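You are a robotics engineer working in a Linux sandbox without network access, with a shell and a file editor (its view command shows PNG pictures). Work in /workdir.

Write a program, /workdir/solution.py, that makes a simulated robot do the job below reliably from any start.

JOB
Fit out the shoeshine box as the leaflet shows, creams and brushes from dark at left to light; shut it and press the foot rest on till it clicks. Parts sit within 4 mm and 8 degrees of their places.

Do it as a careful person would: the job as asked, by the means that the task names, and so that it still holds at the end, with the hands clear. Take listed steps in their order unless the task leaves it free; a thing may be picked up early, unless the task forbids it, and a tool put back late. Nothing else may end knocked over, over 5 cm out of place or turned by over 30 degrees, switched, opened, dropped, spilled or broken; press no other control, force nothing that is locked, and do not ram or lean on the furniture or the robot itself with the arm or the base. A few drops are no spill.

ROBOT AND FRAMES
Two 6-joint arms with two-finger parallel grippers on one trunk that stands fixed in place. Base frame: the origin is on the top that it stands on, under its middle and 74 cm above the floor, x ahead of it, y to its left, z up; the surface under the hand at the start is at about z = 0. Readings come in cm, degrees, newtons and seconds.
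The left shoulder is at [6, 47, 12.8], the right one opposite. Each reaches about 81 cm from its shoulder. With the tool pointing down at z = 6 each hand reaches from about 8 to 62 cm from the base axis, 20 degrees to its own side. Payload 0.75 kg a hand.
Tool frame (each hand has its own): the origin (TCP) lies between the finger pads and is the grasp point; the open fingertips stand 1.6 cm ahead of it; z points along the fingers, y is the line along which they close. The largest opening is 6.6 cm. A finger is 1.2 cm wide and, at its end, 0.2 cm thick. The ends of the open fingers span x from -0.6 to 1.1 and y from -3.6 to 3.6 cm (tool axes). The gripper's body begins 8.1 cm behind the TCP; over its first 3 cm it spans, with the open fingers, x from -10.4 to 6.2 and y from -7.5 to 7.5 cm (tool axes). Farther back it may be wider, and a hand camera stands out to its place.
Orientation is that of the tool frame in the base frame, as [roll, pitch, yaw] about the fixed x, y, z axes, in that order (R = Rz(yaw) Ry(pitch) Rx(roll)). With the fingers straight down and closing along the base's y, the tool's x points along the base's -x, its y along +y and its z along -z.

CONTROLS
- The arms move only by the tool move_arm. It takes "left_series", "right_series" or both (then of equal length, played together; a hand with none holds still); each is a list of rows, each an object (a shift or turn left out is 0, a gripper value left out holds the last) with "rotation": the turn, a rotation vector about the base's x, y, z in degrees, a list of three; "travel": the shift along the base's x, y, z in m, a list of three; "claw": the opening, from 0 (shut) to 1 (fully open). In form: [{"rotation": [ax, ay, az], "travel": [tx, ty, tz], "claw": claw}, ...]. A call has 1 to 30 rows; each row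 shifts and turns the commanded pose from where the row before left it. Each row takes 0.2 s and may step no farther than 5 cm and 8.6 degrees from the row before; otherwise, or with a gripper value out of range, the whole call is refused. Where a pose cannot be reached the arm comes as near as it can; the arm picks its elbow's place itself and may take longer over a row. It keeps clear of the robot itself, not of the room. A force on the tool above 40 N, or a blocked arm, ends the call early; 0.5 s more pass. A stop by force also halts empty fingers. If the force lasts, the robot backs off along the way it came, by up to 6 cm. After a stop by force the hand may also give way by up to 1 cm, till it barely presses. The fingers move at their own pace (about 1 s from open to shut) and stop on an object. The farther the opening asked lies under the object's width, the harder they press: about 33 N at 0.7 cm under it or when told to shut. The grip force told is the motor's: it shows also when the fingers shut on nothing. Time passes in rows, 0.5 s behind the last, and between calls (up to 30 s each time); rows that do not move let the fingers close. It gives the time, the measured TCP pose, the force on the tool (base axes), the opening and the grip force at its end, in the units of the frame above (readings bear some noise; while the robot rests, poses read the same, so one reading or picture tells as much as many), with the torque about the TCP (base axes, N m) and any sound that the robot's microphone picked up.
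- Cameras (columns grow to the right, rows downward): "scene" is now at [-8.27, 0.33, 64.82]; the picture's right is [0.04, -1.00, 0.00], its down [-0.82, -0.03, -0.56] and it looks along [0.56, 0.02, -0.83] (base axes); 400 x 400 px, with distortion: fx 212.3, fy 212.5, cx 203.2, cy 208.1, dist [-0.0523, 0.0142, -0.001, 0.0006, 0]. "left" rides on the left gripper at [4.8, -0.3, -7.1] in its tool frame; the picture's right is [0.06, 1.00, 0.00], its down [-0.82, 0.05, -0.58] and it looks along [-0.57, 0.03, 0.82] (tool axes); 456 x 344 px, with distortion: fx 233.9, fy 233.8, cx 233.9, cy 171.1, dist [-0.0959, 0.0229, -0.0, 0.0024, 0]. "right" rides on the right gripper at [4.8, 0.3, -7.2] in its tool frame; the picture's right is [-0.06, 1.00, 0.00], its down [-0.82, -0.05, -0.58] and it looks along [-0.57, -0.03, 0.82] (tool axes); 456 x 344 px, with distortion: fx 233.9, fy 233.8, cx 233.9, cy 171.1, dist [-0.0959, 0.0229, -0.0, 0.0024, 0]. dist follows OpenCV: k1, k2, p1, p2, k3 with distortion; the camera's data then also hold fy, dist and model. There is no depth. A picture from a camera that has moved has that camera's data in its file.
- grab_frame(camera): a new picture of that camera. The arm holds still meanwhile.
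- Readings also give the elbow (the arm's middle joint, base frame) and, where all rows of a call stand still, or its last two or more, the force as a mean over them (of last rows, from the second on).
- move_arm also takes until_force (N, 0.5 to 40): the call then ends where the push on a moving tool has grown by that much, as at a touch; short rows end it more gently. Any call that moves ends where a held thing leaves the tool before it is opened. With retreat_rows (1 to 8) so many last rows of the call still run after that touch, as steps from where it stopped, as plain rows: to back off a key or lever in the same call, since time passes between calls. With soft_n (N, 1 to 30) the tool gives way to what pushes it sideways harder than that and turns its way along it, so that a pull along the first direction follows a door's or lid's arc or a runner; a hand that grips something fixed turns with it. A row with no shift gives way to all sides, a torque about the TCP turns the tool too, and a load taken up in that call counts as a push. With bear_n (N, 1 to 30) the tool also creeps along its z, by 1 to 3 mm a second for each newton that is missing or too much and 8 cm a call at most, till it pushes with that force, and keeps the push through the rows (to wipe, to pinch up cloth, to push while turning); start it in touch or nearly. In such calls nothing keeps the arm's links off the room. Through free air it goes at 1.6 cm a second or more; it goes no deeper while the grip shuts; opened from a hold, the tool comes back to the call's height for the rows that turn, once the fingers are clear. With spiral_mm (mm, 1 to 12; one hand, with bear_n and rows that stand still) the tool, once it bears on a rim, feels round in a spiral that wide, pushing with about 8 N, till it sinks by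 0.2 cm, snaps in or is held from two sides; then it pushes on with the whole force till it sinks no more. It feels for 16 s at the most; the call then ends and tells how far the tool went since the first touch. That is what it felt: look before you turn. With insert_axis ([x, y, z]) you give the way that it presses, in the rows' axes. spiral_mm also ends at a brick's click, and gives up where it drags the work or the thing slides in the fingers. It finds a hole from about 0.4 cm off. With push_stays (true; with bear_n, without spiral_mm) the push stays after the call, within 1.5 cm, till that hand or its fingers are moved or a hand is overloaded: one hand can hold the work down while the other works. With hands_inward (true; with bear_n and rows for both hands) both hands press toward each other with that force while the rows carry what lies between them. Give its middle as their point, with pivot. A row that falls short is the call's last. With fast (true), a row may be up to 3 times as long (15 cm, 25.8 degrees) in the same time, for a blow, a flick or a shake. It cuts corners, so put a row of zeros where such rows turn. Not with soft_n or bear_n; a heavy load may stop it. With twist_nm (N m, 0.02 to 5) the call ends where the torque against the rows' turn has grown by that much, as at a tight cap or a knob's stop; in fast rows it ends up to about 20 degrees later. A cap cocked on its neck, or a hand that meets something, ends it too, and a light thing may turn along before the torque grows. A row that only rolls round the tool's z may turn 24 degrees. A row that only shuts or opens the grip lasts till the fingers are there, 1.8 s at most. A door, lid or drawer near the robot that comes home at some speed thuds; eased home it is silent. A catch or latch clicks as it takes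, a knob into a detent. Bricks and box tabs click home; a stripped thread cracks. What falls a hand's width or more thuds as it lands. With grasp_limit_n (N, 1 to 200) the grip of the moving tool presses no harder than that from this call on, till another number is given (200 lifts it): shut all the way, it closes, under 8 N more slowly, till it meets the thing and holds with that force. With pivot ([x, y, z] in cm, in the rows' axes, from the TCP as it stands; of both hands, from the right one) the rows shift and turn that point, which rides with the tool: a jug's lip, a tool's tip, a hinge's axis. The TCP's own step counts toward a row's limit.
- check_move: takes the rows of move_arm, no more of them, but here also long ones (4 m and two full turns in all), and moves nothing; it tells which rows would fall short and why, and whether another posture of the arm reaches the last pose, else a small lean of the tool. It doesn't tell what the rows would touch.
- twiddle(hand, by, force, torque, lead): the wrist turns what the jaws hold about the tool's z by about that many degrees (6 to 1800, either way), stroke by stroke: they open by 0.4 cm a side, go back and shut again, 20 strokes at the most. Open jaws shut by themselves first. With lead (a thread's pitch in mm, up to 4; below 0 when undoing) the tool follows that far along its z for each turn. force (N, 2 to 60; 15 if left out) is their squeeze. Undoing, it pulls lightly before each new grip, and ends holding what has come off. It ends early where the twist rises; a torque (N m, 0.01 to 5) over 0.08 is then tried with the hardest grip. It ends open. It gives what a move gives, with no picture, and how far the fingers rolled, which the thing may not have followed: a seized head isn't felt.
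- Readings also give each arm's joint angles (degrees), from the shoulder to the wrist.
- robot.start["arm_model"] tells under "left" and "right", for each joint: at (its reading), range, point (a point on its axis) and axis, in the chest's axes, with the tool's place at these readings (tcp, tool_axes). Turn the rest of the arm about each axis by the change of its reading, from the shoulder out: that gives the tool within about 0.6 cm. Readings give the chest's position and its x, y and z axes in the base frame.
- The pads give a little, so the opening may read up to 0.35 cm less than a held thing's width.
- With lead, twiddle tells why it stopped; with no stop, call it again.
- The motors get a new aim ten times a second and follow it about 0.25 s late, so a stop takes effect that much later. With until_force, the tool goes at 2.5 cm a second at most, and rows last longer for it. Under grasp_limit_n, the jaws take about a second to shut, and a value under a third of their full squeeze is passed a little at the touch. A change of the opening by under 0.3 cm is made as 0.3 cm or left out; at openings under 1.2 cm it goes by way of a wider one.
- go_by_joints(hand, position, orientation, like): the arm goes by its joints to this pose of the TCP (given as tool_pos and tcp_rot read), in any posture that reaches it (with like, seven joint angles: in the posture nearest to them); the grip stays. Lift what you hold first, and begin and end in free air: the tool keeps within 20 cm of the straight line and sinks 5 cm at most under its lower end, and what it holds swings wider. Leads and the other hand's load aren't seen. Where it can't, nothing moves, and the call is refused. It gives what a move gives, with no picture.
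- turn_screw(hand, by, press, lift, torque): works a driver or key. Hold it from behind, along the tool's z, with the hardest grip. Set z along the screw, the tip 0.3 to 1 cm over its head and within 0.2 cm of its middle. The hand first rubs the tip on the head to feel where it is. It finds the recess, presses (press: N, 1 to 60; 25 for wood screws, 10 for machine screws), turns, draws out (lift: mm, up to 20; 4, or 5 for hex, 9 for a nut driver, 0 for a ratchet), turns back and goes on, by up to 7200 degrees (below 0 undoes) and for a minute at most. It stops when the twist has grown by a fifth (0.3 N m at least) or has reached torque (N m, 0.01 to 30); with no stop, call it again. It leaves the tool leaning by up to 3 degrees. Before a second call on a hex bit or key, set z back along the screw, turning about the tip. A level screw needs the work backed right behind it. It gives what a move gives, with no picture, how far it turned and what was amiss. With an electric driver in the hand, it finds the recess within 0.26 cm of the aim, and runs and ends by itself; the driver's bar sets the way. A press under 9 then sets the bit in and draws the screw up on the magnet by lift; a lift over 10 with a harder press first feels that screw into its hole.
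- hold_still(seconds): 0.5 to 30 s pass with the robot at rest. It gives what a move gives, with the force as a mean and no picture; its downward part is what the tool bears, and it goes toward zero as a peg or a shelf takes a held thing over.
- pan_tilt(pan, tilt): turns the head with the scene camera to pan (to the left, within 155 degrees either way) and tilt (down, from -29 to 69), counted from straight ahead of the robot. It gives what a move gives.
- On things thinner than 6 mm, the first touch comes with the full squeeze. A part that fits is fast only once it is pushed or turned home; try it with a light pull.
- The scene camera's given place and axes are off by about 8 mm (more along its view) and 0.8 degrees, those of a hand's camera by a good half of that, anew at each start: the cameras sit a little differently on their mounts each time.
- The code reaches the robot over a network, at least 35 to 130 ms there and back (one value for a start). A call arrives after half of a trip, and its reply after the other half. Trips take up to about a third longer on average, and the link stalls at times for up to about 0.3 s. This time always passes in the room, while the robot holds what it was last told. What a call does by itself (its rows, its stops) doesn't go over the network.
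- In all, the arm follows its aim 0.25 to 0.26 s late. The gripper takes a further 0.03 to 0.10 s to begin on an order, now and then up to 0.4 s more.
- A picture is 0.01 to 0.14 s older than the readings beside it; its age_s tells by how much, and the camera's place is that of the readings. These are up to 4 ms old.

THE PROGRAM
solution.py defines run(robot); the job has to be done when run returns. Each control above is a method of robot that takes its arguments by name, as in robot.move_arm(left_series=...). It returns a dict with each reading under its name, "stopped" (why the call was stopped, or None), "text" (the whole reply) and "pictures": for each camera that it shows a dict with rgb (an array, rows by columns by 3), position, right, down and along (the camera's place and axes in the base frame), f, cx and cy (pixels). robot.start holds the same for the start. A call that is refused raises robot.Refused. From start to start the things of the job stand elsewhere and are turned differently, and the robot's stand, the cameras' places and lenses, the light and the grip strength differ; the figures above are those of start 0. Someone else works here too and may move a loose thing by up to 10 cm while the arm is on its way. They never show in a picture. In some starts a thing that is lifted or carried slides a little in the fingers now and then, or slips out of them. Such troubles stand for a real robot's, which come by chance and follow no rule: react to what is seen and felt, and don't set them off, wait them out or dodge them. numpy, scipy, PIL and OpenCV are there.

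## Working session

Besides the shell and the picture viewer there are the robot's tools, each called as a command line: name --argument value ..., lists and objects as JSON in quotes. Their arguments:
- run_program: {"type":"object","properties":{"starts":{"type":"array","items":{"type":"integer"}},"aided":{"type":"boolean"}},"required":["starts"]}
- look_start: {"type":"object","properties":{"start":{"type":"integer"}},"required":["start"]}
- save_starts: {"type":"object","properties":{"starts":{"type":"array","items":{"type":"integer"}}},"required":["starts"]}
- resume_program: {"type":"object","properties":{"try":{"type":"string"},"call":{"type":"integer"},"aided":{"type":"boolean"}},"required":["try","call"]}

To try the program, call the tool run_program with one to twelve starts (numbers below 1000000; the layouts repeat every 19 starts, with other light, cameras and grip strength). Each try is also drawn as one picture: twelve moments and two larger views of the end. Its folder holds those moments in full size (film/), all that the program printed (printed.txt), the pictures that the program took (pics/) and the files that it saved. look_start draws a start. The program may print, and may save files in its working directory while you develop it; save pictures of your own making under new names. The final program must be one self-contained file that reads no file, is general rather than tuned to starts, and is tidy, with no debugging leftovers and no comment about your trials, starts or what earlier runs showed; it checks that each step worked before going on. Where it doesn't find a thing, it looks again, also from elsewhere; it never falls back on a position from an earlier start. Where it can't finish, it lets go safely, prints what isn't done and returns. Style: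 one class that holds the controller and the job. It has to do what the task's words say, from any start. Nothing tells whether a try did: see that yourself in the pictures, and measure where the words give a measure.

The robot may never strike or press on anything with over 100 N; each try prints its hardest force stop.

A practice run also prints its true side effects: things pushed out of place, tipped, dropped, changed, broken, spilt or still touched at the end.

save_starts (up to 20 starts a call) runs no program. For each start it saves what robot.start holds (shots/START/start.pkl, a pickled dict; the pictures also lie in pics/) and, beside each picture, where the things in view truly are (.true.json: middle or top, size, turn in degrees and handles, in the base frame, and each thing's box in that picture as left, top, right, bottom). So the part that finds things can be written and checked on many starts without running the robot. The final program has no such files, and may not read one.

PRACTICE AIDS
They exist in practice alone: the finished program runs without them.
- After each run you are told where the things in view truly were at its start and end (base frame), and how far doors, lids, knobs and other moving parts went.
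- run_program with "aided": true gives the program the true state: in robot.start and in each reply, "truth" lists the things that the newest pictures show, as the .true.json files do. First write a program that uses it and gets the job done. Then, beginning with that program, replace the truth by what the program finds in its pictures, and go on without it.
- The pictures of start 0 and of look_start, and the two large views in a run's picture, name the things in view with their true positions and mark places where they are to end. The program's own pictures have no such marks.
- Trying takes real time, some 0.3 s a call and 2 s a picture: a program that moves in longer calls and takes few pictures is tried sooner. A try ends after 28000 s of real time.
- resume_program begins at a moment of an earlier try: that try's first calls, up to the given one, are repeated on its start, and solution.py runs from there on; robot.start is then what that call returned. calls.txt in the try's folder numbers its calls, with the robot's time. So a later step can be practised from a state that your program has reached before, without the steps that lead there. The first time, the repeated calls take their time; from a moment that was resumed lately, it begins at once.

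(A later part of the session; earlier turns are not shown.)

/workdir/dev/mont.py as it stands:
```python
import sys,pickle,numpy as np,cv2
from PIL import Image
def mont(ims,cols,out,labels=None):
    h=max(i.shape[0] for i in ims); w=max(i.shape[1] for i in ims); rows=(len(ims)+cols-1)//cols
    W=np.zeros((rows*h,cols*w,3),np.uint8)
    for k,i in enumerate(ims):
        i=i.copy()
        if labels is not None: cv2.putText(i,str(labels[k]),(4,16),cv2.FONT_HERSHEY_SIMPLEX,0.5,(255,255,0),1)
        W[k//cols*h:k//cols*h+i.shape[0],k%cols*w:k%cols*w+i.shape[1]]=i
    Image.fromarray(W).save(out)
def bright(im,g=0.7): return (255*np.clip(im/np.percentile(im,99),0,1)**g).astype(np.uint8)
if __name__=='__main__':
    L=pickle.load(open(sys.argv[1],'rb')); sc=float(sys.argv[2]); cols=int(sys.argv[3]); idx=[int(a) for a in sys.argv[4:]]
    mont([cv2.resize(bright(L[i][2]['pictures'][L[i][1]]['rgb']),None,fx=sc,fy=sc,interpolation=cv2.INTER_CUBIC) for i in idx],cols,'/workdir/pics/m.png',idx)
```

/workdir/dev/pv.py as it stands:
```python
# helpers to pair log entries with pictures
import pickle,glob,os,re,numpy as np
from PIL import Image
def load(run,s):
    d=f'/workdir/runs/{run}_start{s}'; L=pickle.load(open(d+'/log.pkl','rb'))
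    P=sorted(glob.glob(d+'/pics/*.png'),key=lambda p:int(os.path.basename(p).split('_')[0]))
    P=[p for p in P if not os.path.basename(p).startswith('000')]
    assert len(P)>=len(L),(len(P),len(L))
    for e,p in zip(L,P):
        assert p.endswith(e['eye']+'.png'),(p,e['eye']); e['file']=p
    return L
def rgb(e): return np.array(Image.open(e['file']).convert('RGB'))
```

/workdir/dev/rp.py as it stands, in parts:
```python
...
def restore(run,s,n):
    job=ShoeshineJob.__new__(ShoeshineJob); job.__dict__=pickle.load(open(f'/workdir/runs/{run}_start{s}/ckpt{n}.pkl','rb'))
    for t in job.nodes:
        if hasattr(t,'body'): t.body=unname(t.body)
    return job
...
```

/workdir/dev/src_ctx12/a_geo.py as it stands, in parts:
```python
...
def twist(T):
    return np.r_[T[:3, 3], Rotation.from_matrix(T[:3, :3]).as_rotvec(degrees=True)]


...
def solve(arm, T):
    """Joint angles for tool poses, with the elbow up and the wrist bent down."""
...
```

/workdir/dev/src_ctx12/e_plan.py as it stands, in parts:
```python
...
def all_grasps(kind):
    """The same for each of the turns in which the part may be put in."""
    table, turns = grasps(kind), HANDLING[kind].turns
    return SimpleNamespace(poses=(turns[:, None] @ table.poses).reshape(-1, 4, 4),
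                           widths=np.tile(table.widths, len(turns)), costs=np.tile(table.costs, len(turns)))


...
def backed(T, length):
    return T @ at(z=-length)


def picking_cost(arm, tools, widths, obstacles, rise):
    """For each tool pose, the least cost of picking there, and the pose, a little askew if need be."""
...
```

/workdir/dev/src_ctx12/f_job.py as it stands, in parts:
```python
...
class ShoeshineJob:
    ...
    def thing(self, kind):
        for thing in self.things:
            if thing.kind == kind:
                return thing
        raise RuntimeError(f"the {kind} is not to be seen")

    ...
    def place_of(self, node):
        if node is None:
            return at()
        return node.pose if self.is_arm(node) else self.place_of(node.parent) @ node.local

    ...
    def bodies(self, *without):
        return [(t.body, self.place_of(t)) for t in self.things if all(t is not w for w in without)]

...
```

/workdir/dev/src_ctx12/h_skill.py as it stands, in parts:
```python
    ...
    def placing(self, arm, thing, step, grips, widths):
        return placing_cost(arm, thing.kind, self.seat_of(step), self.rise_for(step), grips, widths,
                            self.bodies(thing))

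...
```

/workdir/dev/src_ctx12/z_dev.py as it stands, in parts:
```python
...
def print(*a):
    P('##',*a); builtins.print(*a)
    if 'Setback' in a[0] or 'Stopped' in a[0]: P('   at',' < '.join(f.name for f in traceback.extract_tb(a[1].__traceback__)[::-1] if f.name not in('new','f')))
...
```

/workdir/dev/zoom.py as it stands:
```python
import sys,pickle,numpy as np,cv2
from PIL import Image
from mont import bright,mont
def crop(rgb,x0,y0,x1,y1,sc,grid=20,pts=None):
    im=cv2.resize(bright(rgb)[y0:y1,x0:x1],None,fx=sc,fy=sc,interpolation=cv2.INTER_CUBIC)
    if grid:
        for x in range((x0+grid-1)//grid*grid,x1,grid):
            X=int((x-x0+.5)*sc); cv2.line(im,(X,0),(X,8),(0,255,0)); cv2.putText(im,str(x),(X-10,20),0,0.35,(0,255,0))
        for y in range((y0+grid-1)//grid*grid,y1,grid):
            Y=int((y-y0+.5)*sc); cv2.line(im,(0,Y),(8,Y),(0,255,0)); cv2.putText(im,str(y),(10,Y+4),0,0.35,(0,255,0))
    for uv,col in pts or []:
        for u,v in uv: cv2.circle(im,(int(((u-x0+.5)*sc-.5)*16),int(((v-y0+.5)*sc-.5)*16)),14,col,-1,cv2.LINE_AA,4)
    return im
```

```bash
cd /workdir && cat dev/rp.py | head -60; cat dev/dry.py; ls runs/026_start67
```

```text
exec(open('/workdir/dev/lib.py').read())
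from pv import load,rgb
ALL={**SHAPES,**{'+'+k:v for k,v in STANDS.items()}}
def unname(n): return STANDS[n[1:]] if n[0]=='+' else shape(SHAPES[n[1:]].solids+STANDS[n[1:]].solids) if n[0]=='*' else SHAPES[n]
def restore(run,s,n):
    job=ShoeshineJob.__new__(ShoeshineJob); job.__dict__=pickle.load(open(f'/workdir/runs/{run}_start{s}/ckpt{n}.pkl','rb'))
    for t in job.nodes:
        if hasattr(t,'body'): t.body=unname(t.body)
    return job
def moves(run,s): return pickle.load(open(f'/workdir/runs/{run}_start{s}/moves.pkl','rb'))
def entry(run,s,n,_c={}):
    if (run,s) not in _c: _c[run,s]=load(run,s)
    return min(_c[run,s],key=lambda e:abs(e['n']-n))
def entry_cam(e): return camera({**e['pic'],'rgb':rgb(e)})
def entry_items(e,without=()):
    W=inv(e['C']); items=[(unname(b),T) for i,(k,b,T,f) in enumerate(e['things']) if i not in without]
    for n,(q,w,P,F,U,*_) in zip(HANDS,e['arms']):
        g=.06 if n==e['eye'] else .25
        b=[(fingers_shape(round(w,1),g),P),(link_shape(PALM,3*g),P),(link_shape(FOREARM,6*g),F),(link_shape(UPPER_ARM,6*g),U)]
        items+=b[:1] if n==e['eye'] else b
    return [(b,W@T) for b,T in items]
def overlay(e,kinds,box=None,sc=2,gamma=1.0):
    cam=entry_cam(e); pts=[]
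    for i,(k,b,T,q) in enumerate(e['things']):
        if k in kinds: pts.append((trace(cam,unname(b),inv(e['C'])@T,entry_items(e,[i])).pixel,(0,255,0)))
    im=(255*(rgb(e)/255.)**gamma).astype(np.uint8)
    return crop(im,*(box or (0,0,im.shape[1],im.shape[0])),sc,0,pts)
NAMES={'black brush':'black shine brush','cream brush':'cream shine brush','black cream':'black shoe cream','brown cream':'brown shoe cream','white cream':'white shoe cream','long divider':'long divider','lid':'shoeshine lid','foot rest':'foot rest','shoe horn':'shoe horn','dauber':'round dauber','short divider':'short divider'}
def true_boxes(L):
    """true box pose per entry (carried on from the last sight)"""
    B=at(47,-.5,.9); out=[]
    for e in L:
        T={t['name']:t for t in e['truth'] or []}
        if 'shoeshine box' in T: t=T['shoeshine box']; B=at(*t['centre'][:2],.9,t['yaw']-90)@at(0,-.3)
        elif 'long divider' in T and abs(T['long divider']['centre'][2]-3.7)<.05: t=T['long divider']; B=at(*t['centre'][:2],.9,t['yaw']-90)
        out.append(B)
    return out
def est(e,kind): return [(i,T,q) for i,(k,b,T,q) in enumerate(e['things']) if k==kind]
# dry.py STARTS... : planning only, with true poses and a perfect robot. env V=1 verbose
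exec(open('/workdir/dev/lib.py').read())
V=os.environ.get('V'); JIT=float(os.environ.get('JIT',0))
class Fake:
    class Refused(Exception): pass
    def __init__(s,n):
        s.start=start(n); s.T={h:tool_reading(s.start,h) for h in HANDS}; s.w={h:6.61 for h in HANDS}; s.t=0; s.n=0; s.hold=0
    def out(s):
        s.t+=.5; s.n+=1; o=dict(stopped=None,text='')
        for h in HANDS: o.update({h+'_tcp_rot':Rotation.from_matrix(s.T[h][:3,:3]).as_euler('xyz',degrees=True),h+'_tool_pos':s.T[h][:3,3],h+'_gripper_width':s.w[h],h+'_joint angles':[1]*7})
        return o
    def go_by_joints(s,hand,position,orientation,like):
        s.T[hand]=pose(Rotation.from_euler('xyz',orientation,degrees=True).as_matrix(),position); return s.out()
    def pan_tilt(s,**k): return s.out()
    def move_arm(s,**k):
        for h in HANDS:
            for r in k.get(h+'_series',[]):
                s.t+=.2; s.T[h]=pose(motion(np.r_[0,0,0,r.get('rotation',[0,0,0])])[:3,:3]@s.T[h][:3,:3],s.T[h][:3,3]+100*np.array(r.get('travel',[0,0,0])))
                if 'claw' in r: s.w[h]=r['claw']*6.61 or s.hold
        return s.out()
PLAY=PLAY*0+1e-6
def desc(T): return 'p%s z%s'%(T[:3,3].round(1),T[:3,2].round(2))
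class Dry(ShoeshineJob):
    def look(s,eye,last=None,keen=False):
        s.pics+=1
        for t in s.things: t.quality=.7
    def survey(s):
        r=np.random.default_rng(s.n)
        for k,T in sorted(layout(s.n)[1:],key=lambda e:e[0]!='board'):
            T=T@at(*r.normal(size=2)*JIT,0,r.normal()*JIT*2)
            s.add_thing(k,SHAPES[k],T,np.zeros((6,6))).sure=True
            if k in STANDS: s.add_thing('stand',STANDS[k],T,np.zeros((6,6)))
        s.surveyed=True
    def take_stock(s):
        for t in s.nodes:
            if getattr(t,'lost',0): s.add_thing(t.kind,t.body,None,None); t.parent,t.local=None,t.was; t.sure=True
        for t in s.things: t.sure=True
    def forget(s,t): t.was=s.place_of(t); t.was[2,3]=.9; super().forget(t)
    def take_hold(s,p):
        s.robot.hold=p.width; s.out+=p.arm.name[0].upper(); s.costs.append(p.cost)
        if V: print('  take',p.arm.name,'%.2f'%p.cost,desc(s.place_of(p.thing)@p.tool),solve(p.arm,s.place_of(p.thing)@p.tool).round())
        return super().take_hold(p)
    def feel_in(s,t,step,rel): s.glide(t.parent,s.aim(t,step,rel,HANDLING[t.kind].gate+1.5)); s.glide(t.parent,s.aim(t,step,rel,rel[2,3])); return True
    def let_go(s,t,step,rel):
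        if V: print('  put',t.parent.name,twist(rel),desc(t.parent.pose),t.parent.angles.round())
        s.out+='(%.1f%s)'%(s.costs[0],'' if rel[2,3]<.35 else ' d%.1f'%rel[2,3]); super().let_go(t,step,rel); t.local=STEPS[step][2]
    def press(s,*a): s.robot.hold=0; s.pressing=True; super().press(*a); s.clicked=True; s.pressing=False
    def do_step(s,step):
        s.out+=' %d:'%step; s.costs=[]; s.now=step
        if V: print('STEP',step)
        super().do_step(step)
    def send(s,arm,commands):
        if s.surveyed and not s.pressing:
            u,f,t=links(arm,np.array(commands)); B=s.bodies(arm.held)
            r=arm_clearance(B,u,f).min(); p=clearance(B,t,PALM_BALLS,3).min()
            if r<s.room[0]: s.room[:2]=r,s.now
            if p<s.room[2]: s.room[2:]=p,s.now
        super().send(arm,commands)
    def watch_posts(s,*a):
        r=super().watch_posts(*a)
        if len(r)<3: s.out+='!w%d'%len(r)
        return r
_p=print
for n in map(int,sys.argv[1:]):
    j=Dry(Fake(n)); j.n=n; j.out=''; j.pics=0; j.room=[9,0,9,0]; j.now=0; j.pressing=False; t0=time.time()
    def print(*a):
        if V: _p(*a)
        elif 'Setback' in a[0]: j.out+='['+str(a[1])[:22]+']'
        elif 'Not' in a[0]: j.out+=' FAIL'
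    j.run(); _p(n,j.out,'| arm %.1f@%d palm %.1f@%d'%tuple(j.room),'t',round(j.robot.t),'pics',j.pics,'cpu',round(time.time()-t0),flush=True)
calls.txt
ckpt163.pkl
ckpt205.pkl
ckpt22.pkl
ckpt253.pkl
ckpt327.pkl
ckpt362.pkl
ckpt389.pkl
ckpt395.pkl
ckpt405.pkl
ckpt452.pkl
ckpt489.pkl
ckpt498.pkl
ckpt509.pkl
ckpt518.pkl
ckpt527.pkl
ckpt536.pkl
ckpt545.pkl
ckpt554.pkl
ckpt564.pkl
ckpt80.pkl
dev.txt
film
film.png
log.pkl
moves.pkl
pics
printed.txt
solution.py
```

```bash
cd /workdir && cat dev/lib.py | head -30; cat > dev/l1.py <<'E'
exec(open('/workdir/dev/rp.py').read())
s=restore('026',67,489); s.setbacks=0
lid=s.thing('lid'); T=s.place_of(lid); tb=all_grasps('lid'); arm=s.arms[1]
print(twist(T), twist(s.place_of(s.thing('box'))), twist(s.place_of(s.thing('leaflet'))))
c,tools=picking_cost(arm,T@tb.poses,tb.widths,s.bodies(lid),3.2)
pl=[s.placing(a,lid,9,tb.poses,tb.widths)[0] for a in s.arms]
for k in range(len(c)):
    if np.isfinite(c[k]) or np.isfinite(pl[1][k]):
        G=tb.poses[k]; W=T@G
        print(k,'p',G[:3,3].round(1),'z',G[:3,2].round(2),'x',G[:3,0].round(1),'pick %.2f'%c[k],'placeL %.2f placeR %.2f'%(pl[0][k],pl[1][k]),solve(arm,W).round(),solve(arm,backed(W,6)).round())
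E
cd dev && python3 l1.py
```

```text
import sys,pickle,json,time,glob,os
_src=''.join(open(f).read() for f in sorted(glob.glob('/workdir/src/[a-y]_*.py')))
open('/workdir/dev/_all.py','w').write(_src)
exec(compile(_src,'/workdir/dev/_all.py','exec'))
from zoom import crop
from mont import mont
np.set_printoptions(precision=2,suppress=True,linewidth=220)
def start(s): return pickle.load(open(f'/workdir/shots/{s}/start.pkl','rb'))
def truth(s): return json.load(open(f'/workdir/shots/{s}/pics/000_scene.true.json'))['things']
LAYOUT=[('table',0,0,0,0),('board',50.5,3.85,0,0),('box',47,-.5,.9,0),('lid',50.5,-29.8,.9,90),('long divider',63,-1,.9,0),('short divider',39,21,.9,90),('short divider',39,26,.9,90),('short divider',39,31,.9,90),('black cream',49,30.5,.9,0),('brown cream',49,38.5,.9,0),('white cream',49,22.5,.9,0),('black brush',63.2,37.5,.9,0),('cream brush',56,37.5,.9,0),('dauber',56.5,21,.9,0),('dauber',56.5,27,.9,0),('shoe horn',39,39,.9,0),('foot rest',63.3,23.1,.9,0)]
def leaflet(s):
    t=[t for t in truth(s) if 'leaflet' in t['name']][0]; return at(*t['centre'][:2],0,t['yaw']-90)
def layout(s): return [(k,at(*v)) for k,*v in LAYOUT]+[('leaflet',leaflet(s))]
def draw(rgb,fits,box=None,sc=1):
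    pts=[]
    for f in fits:
        if f is not None: e=f.edges; pts+=[(e.pixel[e.found>0.4],(0,255,0)),(e.pixel[e.found<=0.4],(255,0,255))]
    return crop(rgb,*(box or (0,0,rgb.shape[1],rgb.shape[0])),sc,0,pts)
[ 51.53 -29.33   0.92  -0.08  -0.01  90.43] [47.73 -0.07  0.89 -0.1  -0.18  0.55] [19.24  3.11  0.01 -0.02 -0.17 -1.59]
0 p [ 0.  -0.2  3.7] z [ 0.   -0.87 -0.5 ] x [ 0.   0.5 -0.9] pick 0.00 placeL 0.00 placeR inf [  32.   20.  124. -125.   33.  146.] [  37.   10.  133. -116.   35.  141.]
1 p [ 0.  -0.4  3.8] z [ 0.   -0.77 -0.64] x [ 0.   0.6 -0.8] pick 0.10 placeL 0.00 placeR inf [ 30.  18. 119. -98.  22. 119.] [ 34.   7. 126. -86.  25. 108.]
2 p [ 0.  -0.6  3.9] z [ 0.   -0.64 -0.77] x [ 0.   0.8 -0.6] pick 0.14 placeL 0.00 placeR inf [ 28.  18. 113. -55.  21.  74.] [ 31.   7. 118. -46.  27.  67.]
3 p [ 0.  -0.8  3.9] z [ 0.   -0.5  -0.87] x [ 0.   0.9 -0.5] pick 0.00 placeL 0.17 placeR inf [ 26.  19. 105. -25.  30.  45.] [ 28.  10. 108. -22.  37.  42.]
4 p [ 0. -1.  4.] z [ 0.   -0.34 -0.94] x [ 0.   0.9 -0.3] pick 0.00 placeL inf placeR inf [ 24.  23.  96. -12.  43.  31.] [ 25.  15.  96. -11.  51.  30.]
5 p [ 0.  -1.2  3.9] z [ 0.   -0.17 -0.98] x [ 0.   1.  -0.2] pick 0.00 placeL inf placeR inf [22. 28. 86. -4. 57. 24.] [23. 22. 83. -4. 65. 24.]
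6 p [ 0.  -1.3  3.9] z [ 0. -0. -1.] x [ 0.  1. -0.] pick 0.00 placeL inf placeR inf [21. 34. 75. -0. 71. 20.] [21. 31. 68. -0. 81. 20.]
7 p [ 0.  -1.5  3.8] z [ 0.    0.17 -0.98] x [0.  1.  0.2] pick 0.11 placeL inf placeR inf [19. 41. 62.  3. 86. 18.] [19. 42. 49.  3. 98. 19.]
8 p [ 0.  -1.7  3.7] z [ 0.    0.34 -0.94] x [0.  0.9 0.3] pick 4.42 placeL inf placeR inf [ 18.  51.  46.   6. 102.  18.] [ 18.  63.  11.   7. 124.  20.]
9 p [ 0.  -1.9  3.6] z [ 0.    0.5  -0.87] x [0.  0.9 0.5] pick inf placeL inf placeR 0.00 [ 17.  70.  11.  10. 127.  21.] [ 16.  66.  11.  10. 131.  21.]
10 p [ 0.  -2.   3.4] z [ 0.    0.64 -0.77] x [0.  0.8 0.6] pick inf placeL inf placeR 0.00 [ 16.  73.  11.  14. 134.  22.] [ 16.  69.  11.  14. 138.  22.]
11 p [ 0.  -2.1  3.2] z [ 0.    0.77 -0.64] x [0.  0.6 0.8] pick inf placeL inf placeR 0.15 [ 16.  75.  11.  19. 141.  25.] [ 15.  72.  11.  19. 144.  25.]
12 p [-0.  -0.   3.4] z [ 0.   -0.64 -0.77] x [ 0.  -0.8  0.6] pick 0.16 placeL 0.00 placeR inf [  28.   18.  114.  -57.   21. -102.] [  31.    7.  119.  -48.   26. -110.]
13 p [-0.  -0.1  3.6] z [ 0.   -0.5  -0.87] x [ 0.  -0.9  0.5] pick 0.00 placeL 0.01 placeR inf [  26.   19.  107.  -26.   30. -134.] [  28.    9.  109.  -23.   36. -136.]
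14 p [-0.  -0.3  3.7] z [ 0.   -0.34 -0.94] x [ 0.  -0.9  0.3] pick 0.00 placeL inf placeR inf [  24.   22.   98.  -12.   42. -148.] [  26.   14.   98.  -11.   50. -149.]
15 p [-0.  -0.5  3.8] z [ 0.   -0.17 -0.98] x [ 0.  -1.   0.2] pick 0.04 placeL inf placeR inf [  23.   27.   88.   -5.   56. -156.] [  23.   21.   85.   -4.   65. -156.]
16 p [-0.  -0.6  3.9] z [ 0. -0. -1.] x [ 0. -1.  0.] pick 0.19 placeL inf placeR inf [  21.   33.   77.   -0.   70. -159.] [  21.   29.   71.   -0.   80. -159.]
17 p [-0.  -0.8  3.9] z [ 0.    0.17 -0.98] x [ 0.  -1.  -0.2] pick 0.35 placeL inf placeR inf [  20.   40.   65.    3.   85. -161.] [  19.   40.   53.    3.   97. -161.]
18 p [-0. -1.  4.] z [ 0.    0.34 -0.94] x [ 0.  -0.9 -0.3] pick 4.59 placeL inf placeR inf [  18.   49.   49.    6.  101. -162.] [  18.   60.   18.    7.  122. -160.]
19 p [-0.  -1.2  3.9] z [ 0.    0.5  -0.87] x [ 0.  -0.9 -0.5] pick inf placeL inf placeR 0.00 [  17.   63.   24.   10.  121. -160.] [  17.   66.   11.   11.  132. -159.]
20 p [-0.  -1.4  3.9] z [ 0.    0.64 -0.77] x [ 0.  -0.8 -0.6] pick inf placeL inf placeR 0.00 [  17.   72.   11.   14.  135. -157.] [  16.   69.   11.   15.  138. -157.]
21 p [-0.  -1.6  3.8] z [ 0.    0.77 -0.64] x [ 0.  -0.6 -0.8] pick inf placeL inf placeR 0.00 [  16.   75.   11.   19.  142. -155.] [  15.   72.   11.   19.  145. -155.]
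22 p [-0.  -1.8  3.7] z [ 0.    0.87 -0.5 ] x [ 0.  -0.5 -0.9] pick inf placeL inf placeR 0.04 [  15.   77.   11.   25.  148. -151.] [  14.   75.   11.   25.  151. -151.]
23 p [0.  0.8 3.7] z [ 0.   -0.87 -0.5 ] x [ 0.   0.5 -0.9] pick 0.00 placeL 0.02 placeR inf [  33.   19.  126. -125.   34.  147.] [  38.    9.  135. -115.   36.  141.]
24 p [0.  0.6 3.8] z [ 0.   -0.77 -0.64] x [ 0.   0.6 -0.8] pick 0.08 placeL 0.00 placeR inf [ 31.  17. 121. -99.  23. 120.] [ 35.   6. 128. -86.  26. 110.]
25 p [0.  0.4 3.9] z [ 0.   -0.64 -0.77] x [ 0.   0.8 -0.6] pick 0.14 placeL 0.00 placeR inf [ 29.  16. 115. -57.  21.  77.] [ 32.   6. 120. -48.  27.  69.]
26 p [0.  0.2 3.9] z [ 0.   -0.5  -0.87] x [ 0.   0.9 -0.5] pick 0.00 placeL 0.00 placeR inf [ 27.  18. 107. -26.  30.  46.] [ 29.   9. 110. -23.  37.  44.]
27 p [0. 0. 4.] z [ 0.   -0.34 -0.94] x [ 0.   0.9 -0.3] pick 0.00 placeL inf placeR inf [ 25.  21.  99. -12.  42.  32.] [ 26.  13.  99. -11.  50.  31.]
28 p [ 0.  -0.2  3.9] z [ 0.   -0.17 -0.98] x [ 0.   1.  -0.2] pick 0.00 placeL inf placeR inf [23. 26. 89. -5. 56. 25.] [23. 20. 86. -4. 64. 24.]
29 p [ 0.  -0.3  3.9] z [ 0. -0. -1.] x [ 0.  1. -0.] pick 0.00 placeL inf placeR inf [21. 32. 78. -0. 70. 21.] [21. 29. 72. -0. 79. 21.]
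30 p [ 0.  -0.5  3.8] z [ 0.    0.17 -0.98] x [0.  1.  0.2] pick 0.03 placeL inf placeR inf [20. 39. 66.  3. 84. 19.] [19. 39. 54.  3. 96. 19.]
31 p [ 0.  -0.7  3.7] z [ 0.    0.34 -0.94] x [0.  0.9 0.3] pick 4.23 placeL inf placeR inf [ 18.  48.  51.   6. 100.  18.] [ 18.  56.  26.   7. 117.  19.]
32 p [ 0.  -0.9  3.6] z [ 0.    0.5  -0.87] x [0.  0.9 0.5] pick inf placeL inf placeR 0.00 [ 17.  61.  30.   9. 118.  19.] [ 17.  66.  11.  11. 131.  21.]
33 p [ 0.  -1.   3.4] z [ 0.    0.64 -0.77] x [0.  0.8 0.6] pick inf placeL inf placeR 0.00 [ 17.  72.  11.  14. 134.  23.] [ 16.  69.  11.  15. 138.  23.]
34 p [-0.   1.   3.4] z [ 0.   -0.64 -0.77] x [ 0.  -0.8  0.6] pick 0.16 placeL 0.00 placeR inf [  29.   16.  116.  -59.   21. -100.] [  32.    5.  121.  -50.   26. -108.]
35 p [-0.   0.9  3.6] z [ 0.   -0.5  -0.87] x [ 0.  -0.9  0.5] pick 0.00 placeL 0.00 placeR inf [  27.   18.  109.  -27.   29. -132.] [  29.    8.  111.  -24.   36. -135.]
36 p [-0.   0.7  3.7] z [ 0.   -0.34 -0.94] x [ 0.  -0.9  0.3] pick 0.00 placeL inf placeR inf [  25.   21.  100.  -12.   41. -147.] [  26.   13.  100.  -11.   49. -148.]
37 p [-0.   0.5  3.8] z [ 0.   -0.17 -0.98] x [ 0.  -1.   0.2] pick 0.03 placeL inf placeR inf [  23.   25.   91.   -5.   55. -155.] [  24.   19.   88.   -4.   64. -155.]
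38 p [-0.   0.4  3.9] z [ 0. -0. -1.] x [ 0. -1.  0.] pick 0.16 placeL inf placeR inf [  21.   31.   80.   -0.   69. -159.] [  21.   27.   74.   -0.   79. -159.]
39 p [-0.   0.2  3.9] z [ 0.    0.17 -0.98] x [ 0.  -1.  -0.2] pick 0.30 placeL inf placeR inf [  20.   38.   68.    3.   83. -161.] [  20.   38.   57.    3.   95. -161.]
40 p [-0. -0.  4.] z [ 0.    0.34 -0.94] x [ 0.  -0.9 -0.3] pick 4.43 placeL inf placeR inf [  19.   46.   54.    6.   98. -162.] [  18.   52.   32.    6.  114. -161.]
41 p [-0.  -0.2  3.9] z [ 0.    0.5  -0.87] x [ 0.  -0.9 -0.5] pick inf placeL inf placeR 0.01 [  18.   58.   35.    9.  115. -161.] [  17.   65.   11.   11.  132. -158.]
42 p [-0.  -0.4  3.9] z [ 0.    0.64 -0.77] x [ 0.  -0.8 -0.6] pick inf placeL inf placeR 0.00 [  17.   72.   11.   15.  135. -157.] [  16.   68.   11.   15.  138. -157.]
43 p [-0.  -0.6  3.8] z [ 0.    0.77 -0.64] x [ 0.  -0.6 -0.8] pick inf placeL inf placeR 0.00 [  16.   75.   11.   19.  142. -154.] [  15.   72.   11.   20.  145. -154.]
44 p [-0.  -0.8  3.7] z [ 0.    0.87 -0.5 ] x [ 0.  -0.5 -0.9] pick inf placeL inf placeR 0.02 [  16.   77.   11.   25.  148. -150.] [  15.   75.   11.   25.  151. -150.]
45 p [0.  1.8 3.7] z [ 0.   -0.87 -0.5 ] x [ 0.   0.5 -0.9] pick 0.00 placeL 0.04 placeR inf [  34.   18.  128. -124.   35.  148.] [  39.    7.  136. -115.   37.  142.]
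46 p [0.  1.6 3.8] z [ 0.   -0.77 -0.64] x [ 0.   0.6 -0.8] pick 0.06 placeL 0.00 placeR inf [  32.   16.  123. -100.   24.  122.] [ 36.   4. 130. -87.  27. 111.]
47 p [0.  1.4 3.9] z [ 0.   -0.64 -0.77] x [ 0.   0.8 -0.6] pick 0.14 placeL 0.00 placeR inf [ 29.  15. 117. -59.  21.  80.] [ 33.   4. 122. -49.  27.  71.]
48 p [0.  1.2 3.9] z [ 0.   -0.5  -0.87] x [ 0.   0.9 -0.5] pick 0.00 placeL 0.00 placeR inf [ 27.  17. 110. -27.  29.  48.] [ 29.   7. 112. -24.  37.  45.]
49 p [0. 1. 4.] z [ 0.   -0.34 -0.94] x [ 0.   0.9 -0.3] pick 0.00 placeL inf placeR inf [ 25.  20. 101. -13.  42.  33.] [ 26.  12. 101. -11.  50.  32.]
50 p [0.  0.8 3.9] z [ 0.   -0.17 -0.98] x [ 0.   1.  -0.2] pick 0.00 placeL inf placeR inf [23. 24. 92. -5. 55. 25.] [24. 19. 89. -4. 64. 25.]
51 p [0.  0.7 3.9] z [ 0. -0. -1.] x [ 0.  1. -0.] pick 0.00 placeL inf placeR inf [22. 30. 81. -0. 69. 21.] [22. 27. 75. -0. 78. 21.]
52 p [0.  0.5 3.8] z [ 0.    0.17 -0.98] x [0.  1.  0.2] pick 0.00 placeL inf placeR inf [20. 37. 69.  3. 83. 19.] [20. 37. 59.  3. 94. 19.]
53 p [0.  0.3 3.7] z [ 0.    0.34 -0.94] x [0.  0.9 0.3] pick 3.89 placeL inf placeR inf [19. 46. 56.  6. 97. 18.] [ 18.  51.  36.   6. 112.  19.]
54 p [0.  0.1 3.6] z [ 0.    0.5  -0.87] x [0.  0.9 0.5] pick inf placeL inf placeR 0.03 [ 18.  56.  39.   9. 113.  19.] [ 17.  66.  11.  11. 132.  22.]
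55 p [0.  0.  3.4] z [ 0.    0.64 -0.77] x [0.  0.8 0.6] pick inf placeL inf placeR 0.00 [ 17.  72.  11.  15. 134.  23.] [ 16.  69.  11.  15. 138.  23.]
56 p [-0.   2.1  3.2] z [ 0.   -0.77 -0.64] x [ 0.  -0.6  0.8] pick 4.16 placeL 0.15 placeR inf [  32.   16.  124. -103.   24.  -55.] [ 37.   5. 131. -89.  27. -66.]
57 p [-0.   2.   3.4] z [ 0.   -0.64 -0.77] x [ 0.  -0.8  0.6] pick 0.16 placeL 0.00 placeR inf [ 30.  15. 118. -61.  21. -97.] [  33.    4.  123.  -51.   27. -106.]
58 p [-0.   1.9  3.6] z [ 0.   -0.5  -0.87] x [ 0.  -0.9  0.5] pick 0.00 placeL 0.00 placeR inf [  28.   16.  111.  -29.   29. -130.] [  30.    7.  113.  -25.   36. -134.]
59 p [-0.   1.7  3.7] z [ 0.   -0.34 -0.94] x [ 0.  -0.9  0.3] pick 0.00 placeL inf placeR inf [  25.   19.  103.  -13.   41. -146.] [  27.   11.  103.  -12.   49. -147.]
60 p [-0.   1.5  3.8] z [ 0.   -0.17 -0.98] x [ 0.  -1.   0.2] pick 0.02 placeL inf placeR inf [  24.   23.   93.   -5.   54. -154.] [  24.   17.   91.   -5.   63. -155.]
61 p [-0.   1.4  3.9] z [ 0. -0. -1.] x [ 0. -1.  0.] pick 0.14 placeL inf placeR inf [  22.   29.   83.   -0.   68. -159.] [  22.   25.   77.   -0.   77. -159.]
62 p [-0.   1.2  3.9] z [ 0.    0.17 -0.98] x [ 0.  -1.  -0.2] pick 0.28 placeL inf placeR inf [  20.   36.   72.    3.   82. -161.] [  20.   35.   61.    3.   93. -161.]
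63 p [-0.  1.  4.] z [ 0.    0.34 -0.94] x [ 0.  -0.9 -0.3] pick 2.96 placeL inf placeR inf [  19.   44.   59.    6.   96. -162.] [  18.   48.   40.    6.  111. -161.]
64 p [-0.   0.8  3.9] z [ 0.    0.5  -0.87] x [ 0.  -0.9 -0.5] pick inf placeL inf placeR 0.23 [  18.   54.   43.    9.  112. -161.] [  17.   65.   11.   11.  132. -158.]
65 p [-0.   0.6  3.9] z [ 0.    0.64 -0.77] x [ 0.  -0.8 -0.6] pick inf placeL inf placeR 0.00 [  17.   72.   11.   15.  135. -156.] [  16.   68.   11.   15.  138. -156.]
66 p [-0.   0.4  3.8] z [ 0.    0.77 -0.64] x [ 0.  -0.6 -0.8] pick inf placeL inf placeR 0.00 [  16.   74.   11.   20.  141. -154.] [  15.   71.   11.   20.  145. -154.]
67 p [-0.   0.2  3.7] z [ 0.    0.87 -0.5 ] x [ 0.  -0.5 -0.9] pick inf placeL inf placeR 0.00 [  16.   77.   11.   26.  148. -150.] [  15.   75.   11.   26.  151. -150.]
```

```bash
cd /workdir && grep -n -B14 -A8 "held back" runs/026_start70/dev.txt | cut -c1-250; grep -n -B6 -A6 "brown cream has" runs/026_start70/dev.txt | cut -c1-250; for s in 66 67; do echo == $s;  grep -n -B8 -A12 "not where it was" runs/026_start$s/dev.txt | cut -c1-220; done
```

```text
46-STEP 0 long divider call 23 clock 57.8 cpu 12
47- plan right 4.60 p[62.6 -9.6  4.8] z[ 0.18  0.62 -0.77] cam[-0.2 -0.7 -0.6] [ 25.  59.  37.  34.  60. -60.]
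48-  look 27 scene box 0.65 | None None bad: []
49-  look 28 right box 0.67 | q 0.57 [62.82 -1.73  0.9   0.02 -0.09 -1.  ] bad: []
50-  look 30 right box 0.74 | q 0.55 [62.8  -1.73  0.89  0.11 -0.26 -0.8 ] bad: []
51-  shut 32 right 0.86
52- holds 32 right width 0.86 miss [ -0.1   -0.2    0.03  -9.35  -0.2  -11.59]
53-  look 34 right box 0.70 | q 0.00 [ 62.95  -0.53   3.83  -0.36  -0.39 -12.54] bad: ['long divider']
54-  look 37 left box 0.57 | q 0.00 [ 62.77  -0.     5.57  -1.02   0.49 -12.59] bad: ['long divider']
55-  look 38 right box 0.63 | q 0.00 [ 62.72  -0.14   5.47  -1.16   0.49 -12.49] bad: ['long divider']
56-  wide 40 left long divider q0.47 leap 2.2 [ -0.12  -1.46  -2.15 -18.23  -0.18   1.03]
57-  look 40 left box 0.62 | q 0.47 [ 62.34  -1.53   3.51 -19.16   2.31 -11.39] bad: ['board']
58-  look 41 right box 0.64 | q 0.51 [ 62.26  -1.56   3.51 -18.71   2.07 -10.5 ] bad: []
59- way 1.22 p[-0.1 -8.1  3.7] z[ 0.02  0.84 -0.54] cam[-0.  -0.5 -0.8] -> p[0.  6.7 3.9] z[ 0.   -0.5  -0.87] cam[ 0.   0.9 -0.5] at [48.  8. 14.  4. -9.  7.]
60:## Setback: the right arm is held back
61-   at drive < travel < carry < hand_over < deliver < do_step < work
62-RECOVER 43
63- anchor 45 right [-0.07 -0.26 -0.16  0.65 -0.1  -0.15] [-0.07 -0.26 -0.16  0.65 -0.1  -0.15] [-1.7, -6.9, 0.0, 71.8, 32.0, 83.0, -58.8]
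64-  look 46 scene box 0.68 | None None bad: []
65-STEP 0 long divider call 46 clock 100.0 cpu 16
66- way 1.42 p[-0.1 -8.2  3.6] z[ 0.02  0.83 -0.55] cam[-0.  -0.6 -0.8] -> p[0.  6.7 3.9] z[ 0.   -0.5  -0.87] cam[ 0.   0.9 -0.5] at [48.  8. 14.  4. -9.  7.]
67-  look 48 right box 0.53 | q 0.68 [48.19  8.17 13.1   5.11 -8.15  6.13] bad: []
68-  look 50 left box 0.72 | q 0.54 [48.41  8.3  12.94  2.59 -8.34  5.48] bad: []
280-  shut 343 left 4.57
281- holds 343 left width 4.57 miss [ 0.01 -0.1  -0.03  0.1  -0.12  0.2 ]
282-  look 345 left box None | q 0.71 [ 49.02  38.     3.64   0.64  -0.3  131.19] bad: []
283- put left [ 0.   0.   0.5  0.   0.  30. ] p[42.  -1.1  7.6] z[ 0.48 -0.15 -0.86] cam[-0.8  0.2 -0.5] [-60.  38.  67.  25.  54. -54.]
284-  !! 346 move_arm stopped in row 13 (left hand): the held thing left the tool; the commanded pose is now the measured one stopped in row 13 (left hand): the held thing left the tool; the commanded pose is now the measured one [[-0.7, 0.4, -0.2], 
285- forget 346 brown cream [50.  18.3 13.7 -8.8  4.8 80.8]
286:## Setback: the brown cream has slipped out of the fingers
287-   at take_in < send < drive < travel < carry < line_up < deliver < do_step < work
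288-RECOVER 346
289- anchor 348 left [ 0.02 -0.1  -0.19  0.11 -0.04 -0.03] [ 0.02 -0.1  -0.19  0.11 -0.04 -0.03] [-1.1, -5.7, 0.0, 71.3, -11.7, 86.1, 62.2]
290- anchor 349 right [-0.04 -0.18 -0.21  0.01 -0.11 -0.  ] [-0.04 -0.18 -0.21  0.01 -0.11 -0.  ] [-0.2, -6.2, 0.0, 73.6, -8.2, 81.9, 60.3]
291-  look 350 scene box 0.73 | None None bad: []
292-  look 353 left box 0.68 | None None bad: []
== 66
302-  look 375 right box 0.61 | q 0.77 [  0.16  -0.03   0.01   0.07   0.01 120.02] bad: []
303-  look 376 left box 0.67 | q 0.82 [  0.16  -0.04   0.01   0.07  -0.   119.94] bad: []
304-  sits True 0.57 [  0.16  -0.04   0.01   0.07  -0.   119.94]
305-STEP 7 black brush call 376 clock 677.5 cpu 55
306- plan left 4.92 p[63.1 42.   4. ] z[-0.   -0.77 -0.64] cam[-0.  -0.6  0.8] [ 10.  59.  43. -49.  90. -74.]
307-  look 380 scene box 0.71 | None None bad: []
308- adopt 381 left black brush [62.5 42.1  0.9 -0.   0.   0.8] q0.83 g3.5 sh1.00 sc277
309-  look 381 left box None | q 0.00 [62.55 42.06  0.88 -0.    0.01  0.76] bad: ['black brush']
310:## Setback: not where it was: black brush
311-   at check_scene < take_hold < pick_up < do_step < work
312-RECOVER 381
313- forget 382 black brush [62.5 42.1  0.9 -0.   0.   0.8]
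314-  look 383 scene box 0.71 | None None bad: []
315-  look 386 left box None | None None bad: []
316-  hint [62.6 42.2  2.6]
317-  look 388 left box None | None None bad: []
318-  hint [62.6 42.2  2.6]
319-  look 391 left box 0.70 | None None bad: []
320- adopt 391 left black brush [62.6 42.2  0.9  0.1 -0.   0.9] together sc273 c[62.6 42.2  2.6] tilt 0 TRUE [([62.8, 41.3, 2.6], 0)]
321-STEP 7 black brush call 391 clock 715.1 cpu 65
322- plan left 5.36 p[62.5 45.7  4. ] z[ 0.01 -0.76 -0.64] cam[ 0.  -0.6  0.8] [ 14.  58.  44. -48.  92. -72.]
== 67
317-  look 388 right box 0.58 | q 0.73 [   0.12    0.05    0.01   -0.06    0.04 -164.66] bad: []
318-  look 389 left box 0.64 | q 0.74 [   0.12    0.02    0.01   -0.05    0.05 -164.66] bad: []
319-  sits True 0.40 [   0.12    0.02    0.01   -0.05    0.05 -164.66]
320-STEP 7 black brush call 389 clock 694.7 cpu 57
321- plan left 5.36 p[63.6 41.4  4.4] z[ 0.08 -0.86 -0.5 ] cam[-0.   0.5 -0.9] [ 12.  58.  49. -60.  87. 108.]
322-  look 394 scene box 0.72 | None None bad: []
323- adopt 395 left black brush [62.9 35.   0.9  0.  -0.   8.7] q0.56 g1.5 sh0.97 sc38
324-  look 395 left box 0.64 | q 0.00 [62.87 35.03  0.89  0.02 -0.    8.67] bad: ['black brush']
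325:## Setback: not where it was: black brush
326-   at check_scene < take_hold < pick_up < do_step < work
327-RECOVER 395
328- forget 396 black brush [62.9 35.   0.9  0.  -0.   8.7]
329-  look 397 scene box 0.72 | None None bad: []
330-  look 401 left box 0.80 | None None bad: []
331-  hint [62.2 35.2  2.6]
332-  look 403 left box None | None None bad: []
333-  hint [62.3 35.4  2.6]
334-  look 405 left box 0.83 | None None bad: []
335- adopt 405 left black brush [62.2 35.4  0.9 -0.   0.   0.9] together sc270 c[62.2 35.4  2.6] tilt 0 TRUE [([61.9, 34.7, 2.6], 0)]
336-STEP 7 black brush call 405 clock 738.9 cpu 66
337- plan left 5.48 p[62.2 39.9  4.2] z[ 0.01 -0.64 -0.77] cam[ 0.  -0.8  0.6] [  6.  51.  53. -40.  82. -77.]
```

```bash
cd /workdir && for d in runs/025_start* runs/026_start*; do echo -n "$(basename $d) "; awk '/^STEP 0/{f=1} /^STEP 1 /{f=0} f' $d/dev.txt | grep -E "^ plan|holds" | head -2 | cut -c1-125 | tr '\n' ' '; echo; done; sed -n 68,110p runs/026_start70/dev.txt | cut -c1-200; sed -n 40,48p runs/026_start70/calls.txt | cut -c1-300
```

```text
025_start56  plan right 5.35 p[ 63.3 -12.7   4.5] z[ 0.08  0.86 -0.5 ] cam[-0.  -0.5 -0.9] [ 17.  62.  43.  63.  64. -92.]  holds 39 right width 0.55 miss [-0.1  -0.08  0.08 -4.41 -0.02 -2.26] 
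025_start57  plan right 5.35 p[ 63.3 -12.2   4.6] z[ 0.08  0.86 -0.5 ] cam[-0.  -0.5 -0.9] [ 18.  62.  42.  63.  64. -91.]  holds 33 right width 0.54 miss [-0.06  0.02  0.02 -4.48 -0.19 -2.41] 
025_start58  plan right 4.96 p[62.6 -9.   4.5] z[ 0.08  0.86 -0.5 ] cam[-0.  -0.5 -0.9] [ 21.  64.  38.  62.  62. -88.]  holds 39 right width 0.55 miss [-0.1  -0.15 -0.   -4.25 -0.08 -2.81] 
025_start59  plan right 4.68 p[ 62.8 -12.9   4.5] z[ 0.01  0.87 -0.5 ] cam[-0.  -0.5 -0.9] [ 17.  64.  37.  62.  69. -92.]  plan right 5.65 p[ 62.7 -12.7   3.9] z[ 0.08  0.76 -0.64] cam[-0.1 -0.6 -0.8] [ 19.  60.  41.  51.  64. -83.] 
025_start60  plan right 5.12 p[63.3 -9.7  4.6] z[ 0.09  0.86 -0.5 ] cam[-0.1 -0.5 -0.9] [ 20.  64.  37.  62.  62. -87.]  holds 39 right width 0.55 miss [ 0.11 -0.07 -0.01 -4.17  0.   -2.5 ] 
025_start61  plan right 4.87 p[ 63.  -10.    4.6] z[ 0.08  0.86 -0.5 ] cam[-0.  -0.5 -0.9] [ 20.  63.  40.  63.  62. -89.]  holds 31 right width 0.55 miss [-0.01 -0.11 -0.02 -4.14  0.14 -2.91] 
025_start62  plan right 5.42 p[ 63.4 -12.2   4.6] z[ 0.07  0.86 -0.5 ] cam[-0.  -0.5 -0.9] [ 17.  63.  40.  63.  65. -91.]  holds 39 right width 0.53 miss [-0.1  -0.03  0.06 -4.31 -0.21 -2.48] 
025_start63  plan right 4.76 p[ 62.6 -12.7   4.6] z[ 0.    0.87 -0.5 ] cam[-0.  -0.5 -0.9] [ 17.  64.  37.  62.  70. -92.]  holds 42 right width 0.48 miss [-0.06  0.   -0.1   0.26 -0.2   0.14] 
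025_start64  plan right 5.11 p[62.9 -9.4  4.6] z[ 0.08  0.86 -0.5 ] cam[-0.  -0.5 -0.9] [ 20.  64.  37.  62.  63. -88.]  holds 39 right width 0.54 miss [-0.03 -0.11 -0.06 -4.21 -0.14 -2.51] 
025_start65  plan right 5.22 p[63.  -9.5  4.5] z[ 0.07  0.86 -0.5 ] cam[-0.  -0.5 -0.9] [ 20.  65.  37.  62.  63. -87.]  holds 42 right width 0.54 miss [-0.03 -0.05 -0.07 -4.45  0.13 -2.62] 
026_start66  plan right 5.34 p[ 63.1 -11.7   4.6] z[ 0.08  0.86 -0.5 ] cam[-0.  -0.5 -0.9] [ 18.  62.  42.  63.  63. -91.]  holds 33 right width 0.55 miss [-0.09  0.01 -0.01 -4.3   0.02 -2.3 ] 
026_start67  plan right 5.75 p[ 63.8 -12.2   4.6] z[ 0.07  0.86 -0.5 ] cam[-0.  -0.5 -0.9] [ 17.  64.  37.  62.  65. -89.]  holds 34 right width 0.55 miss [-0.54 -0.21 -0.35 -4.12 -0.16 -3.6 ] 
026_start68  plan right 6.24 p[ 63.8 -10.1   4.6] z[ 0.13  0.86 -0.5 ] cam[-0.1 -0.5 -0.9] [ 20.  63.  41.  63.  59. -88.]  holds 33 right width 0.7 miss [-0.05 -0.04  0.   -9.    0.1  -4.75] 
026_start69  plan right 4.80 p[62.8 -9.9  4.6] z[ 0.08  0.86 -0.5 ] cam[-0.  -0.5 -0.9] [ 20.  63.  40.  63.  62. -89.]  holds 42 right width 0.53 miss [ 0.06  0.   -0.03 -4.54 -0.08 -2.47] 
026_start70  plan right 4.60 p[62.6 -9.6  4.8] z[ 0.18  0.62 -0.77] cam[-0.2 -0.7 -0.6] [ 25.  59.  37.  34.  60. -60.]  holds 32 right width 0.86 miss [ -0.1   -0.2    0.03  -9.35  -0.2  -11.59] 
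026_start71  plan right 5.36 p[ 63.2 -12.4   4.5] z[ 0.08  0.86 -0.5 ] cam[-0.  -0.5 -0.9] [ 17.  62.  42.  63.  64. -92.]  holds 43 right width 0.54 miss [ 0.02 -0.1  -0.02 -4.18  0.04 -2.41] 
026_start72  plan right 5.39 p[ 63.5 -12.6   4.6] z[ 0.08  0.86 -0.5 ] cam[-0.  -0.5 -0.9] [ 17.  62.  41.  63.  64. -91.]  holds 41 right width 0.52 miss [-0.06 -0.01 -0.03 -4.38  0.12 -2.35] 
026_start73  plan right 5.39 p[ 63.1 -11.6   4.6] z[ 0.07  0.86 -0.5 ] cam[-0.  -0.5 -0.9] [ 18.  62.  41.  63.  64. -91.]  holds 40 right width 0.55 miss [-0.12 -0.    0.01 -4.15 -0.18 -2.45] 
  look 50 left box 0.72 | q 0.54 [48.41  8.3  12.94  2.59 -8.34  5.48] bad: []
  look 51 right box 0.53 | q 0.80 [48.36  8.22 12.91  2.45 -8.25  5.32] bad: []
 plan left 1.42 p[47.2 14.7 17. ] z[ 0.17 -0.45 -0.87] cam[-0.   0.9 -0.5] [-32.  18.  82. -21.  58.  63.]
  look 54 left box 0.65 | q 0.73 [48.42  8.46 12.93  2.57 -7.96  5.27] bad: []
  look 56 left box 0.67 | q 0.69 [48.39  8.52 12.93  2.68 -7.82  5.3 ] bad: []
  shut 59 left 0.49
 holds 59 left width 0.49 miss [-0.06  0.   -0.07  0.2  -0.29 -0.18]
  look 62 right box 0.53 | q 0.67 [48.21  8.52 12.64  2.63 -7.49  4.96] bad: []
 put left [0.  0.  0.1 0.  0.  0. ] p[46.3  5.6  5.6] z[-0.01 -0.49 -0.87] cam[ 0.   0.9 -0.5] [-38.  38.  72. -28.  56.  67.]
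  look 68 right box 0.61 | q 0.65 [ -0.15  -0.45   8.83   0.27  -0.5  -15.37] bad: []
  look 69 left box 0.63 | q 0.45 [ -0.2   -0.42   8.79   0.25  -0.44 -15.24] bad: []
    glide 70 [ -0.03   0.01   7.46   0.44   0.57 -14.72] F [7.3, -4.1, 0.0] 0.49
    glide 71 [  0.     0.01   5.43   0.07   0.24 -15.17] F [7.6, -5.7, 0.0] 0.49
    glide 72 [ 0.03  0.03  5.57 -0.04 -0.37 -0.31] F [6.5, -5.5, -0.9] 0.49
  look 73 right box 0.65 | q 0.57 [ 0.03  0.03  5.59 -0.05 -0.51 -0.32] bad: []
  look 74 left box 0.66 | q 0.42 [-0.02  0.05  5.57 -0.   -0.51 -0.24] bad: []
    glide 75 [-0.08 -0.01  5.37 -0.22  0.1   0.11] F [-0.7, 0.7, -0.7] 0.49
    nudge 76 [-0.05 -0.07  5.13 -0.23  0.19  0.26] F [0.4, 0.0, 0.7] 0.49
    wiggle 77 [-0.05  0.04  4.1  -0.21  0.18  0.24] F [-0.2, -0.7, -0.4] 0.49
  look 78 right box 0.65 | q 0.50 [-0.07  0.06  4.11  0.05  0.1   0.22] bad: []
  look 79 left box 0.66 | q 0.46 [-0.09  0.05  4.12  0.1   0.02  0.23] bad: []
    wiggle 80 [0.03 0.06 3.15 0.04 0.21 0.01] F [-2.6, 1.4, -0.1] 0.49
  look 81 right box 0.64 | q 0.47 [ 0.01  0.03  3.2  -0.1   0.15 -0.01] bad: []
  look 82 left box 0.63 | q 0.39 [ 0.03 -0.01  3.22 -0.11  0.01  0.12] bad: []
    wiggle 83 [ 0.1  -0.06  2.02 -0.18  0.07  0.16] F [0.8, -1.0, 1.9] 0.49
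    wiggle 84 [ 0.09  0.02  0.96 -0.15 -0.2  -0.  ] F [1.5, -1.3, -0.4] 0.49
    wiggle 85 [-0.01  0.03  0.19 -0.34 -0.04 -0.11] F [-1.7, 0.4, 0.6] 0.49
  felt True h 0.26 box [46.06 -1.25 -1.56]
  look 88 right box 0.66 | q 0.74 [-0.07  0.06  0.17 -0.09 -0.93 -0.08] bad: []
  look 89 left box 0.65 | q 0.72 [-0.04  0.1   0.12  0.   -0.63  0.03] bad: []
  sits True 0.33 [-0.04  0.1   0.12  0.   -0.63  0.03]
STEP 1 short divider call 89 clock 175.6 cpu 19
 plan left 8.00 p[41.9 25.5  4.8] z[ 0. -0. -1.] cam[-1.  0. -0.] [-31.  19.  99.   0.  61. -30.]
  look 92 scene box 0.75 | None None bad: []
  look 93 left box 0.75 | q 0.70 [38.94 25.59  0.9  -0.01  0.   88.73] bad: []
  look 95 left box 0.84 | q 0.80 [38.92 25.59  0.9  -0.01  0.   88.53] bad: []
  shut 98 left 0.49
 holds 98 left width 0.49 miss [ 0.06 -0.06 -0.02  0.3  -0.17 -0.14]
  look 100 left box 0.84 | q 0.85 [38.79 25.73  3.84  0.75 -0.37 88.05] bad: []
 way 5.57 p[ 0.  -3.   3.9] z[-0.  0. -1.] cam[0. 1. 0.] -> p[0.  1.  2.5] z[ 0.   -0.98 -0.17] cam[ 0.   0.2 -1. ] at [ 40.   5.  15.  -4.  24. 173.]
  look 102 left box 0.63 | q 0.89 [ 40.14   5.11  15.33  -3.67  25.06 172.17] bad: []
 plan right 5.57 p[40.   4.9 18. ] z[ 0.11  0.89 -0.44] cam[ 0.  -0.4 -0.9] [ 47.  26.  84.  72.  33. -90.]
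  look 105 right box 0.54 | q 0.79 [ 40.15   4.98  15.33  -3.66  24.44 171.99] bad: []
40 87.6 s grab_frame
41 88.1 s grab_frame
42 92.1 s move_arm
43 95.2 s move_arm
44 99.2 s move_arm
45 100.0 s go_by_joints
46 100.2 s grab_frame
47 105.0 s move_arm
48 105.0 s grab_frame
```

```bash
cd /workdir && python3 - <<'E'
import re,glob,collections
C=collections.defaultdict(list)
for f in sorted(glob.glob('runs/026_start*/dev.txt')):
    step=None; first=False
    for l in open(f):
        if l.startswith('STEP'): step=int(l.split()[1]); first=True
        elif l.startswith(' plan') and first: C[step].append(l.split()[1][0]+l.split()[2]); first=False
for k in C: print(k,*C[k])
E
```

```text
0 r5.34 r5.75 r6.24 r4.80 r4.60 l1.42 r5.36 r5.39 r5.39
1 l8.00 l8.01 l8.00 l8.00 l8.00 l8.00 l8.03 l8.00
2 l0.03 l0.05 l0.25 l0.31 l0.75 l0.11 l0.10 l0.10
3 l0.95 l6.25 l5.76 l5.24 l5.09 l5.48 l1.25 l6.25
4 l8.54 l8.54 l8.54 l8.54 l8.54 l8.54 l8.54 l8.54
5 l0.38 l0.76 l0.97 l0.84 l2.05 l2.91 l0.66 l0.34 l0.40
6 l0.77 l0.77 l0.77 l0.77 l0.90 l0.77 l0.77 l0.77
7 l4.92 l5.36 l5.36 l5.48 l5.60 l5.18 l5.25 l4.85 l5.29 l4.68
8 l1.39 l1.39 l1.43 l1.39 l2.21 l1.39 l1.42 l1.31
9 r5.35 r4.68 r3.32 r0.69 r0.72 r4.54 r0.08 r4.66 r5.35
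10 l2.16 l2.22 l2.16 l2.20 l2.47 l2.12 l2.13 l0.79
11 l0.19 l0.19 l0.19 l0.19 l0.19 l0.19 l0.19
12 l0.19 l0.19 l0.19 l0.19 l0.19 l0.19 l0.19
13 l3.85 l3.95 l3.89 l3.90 l3.85 l4.35 l3.84
```

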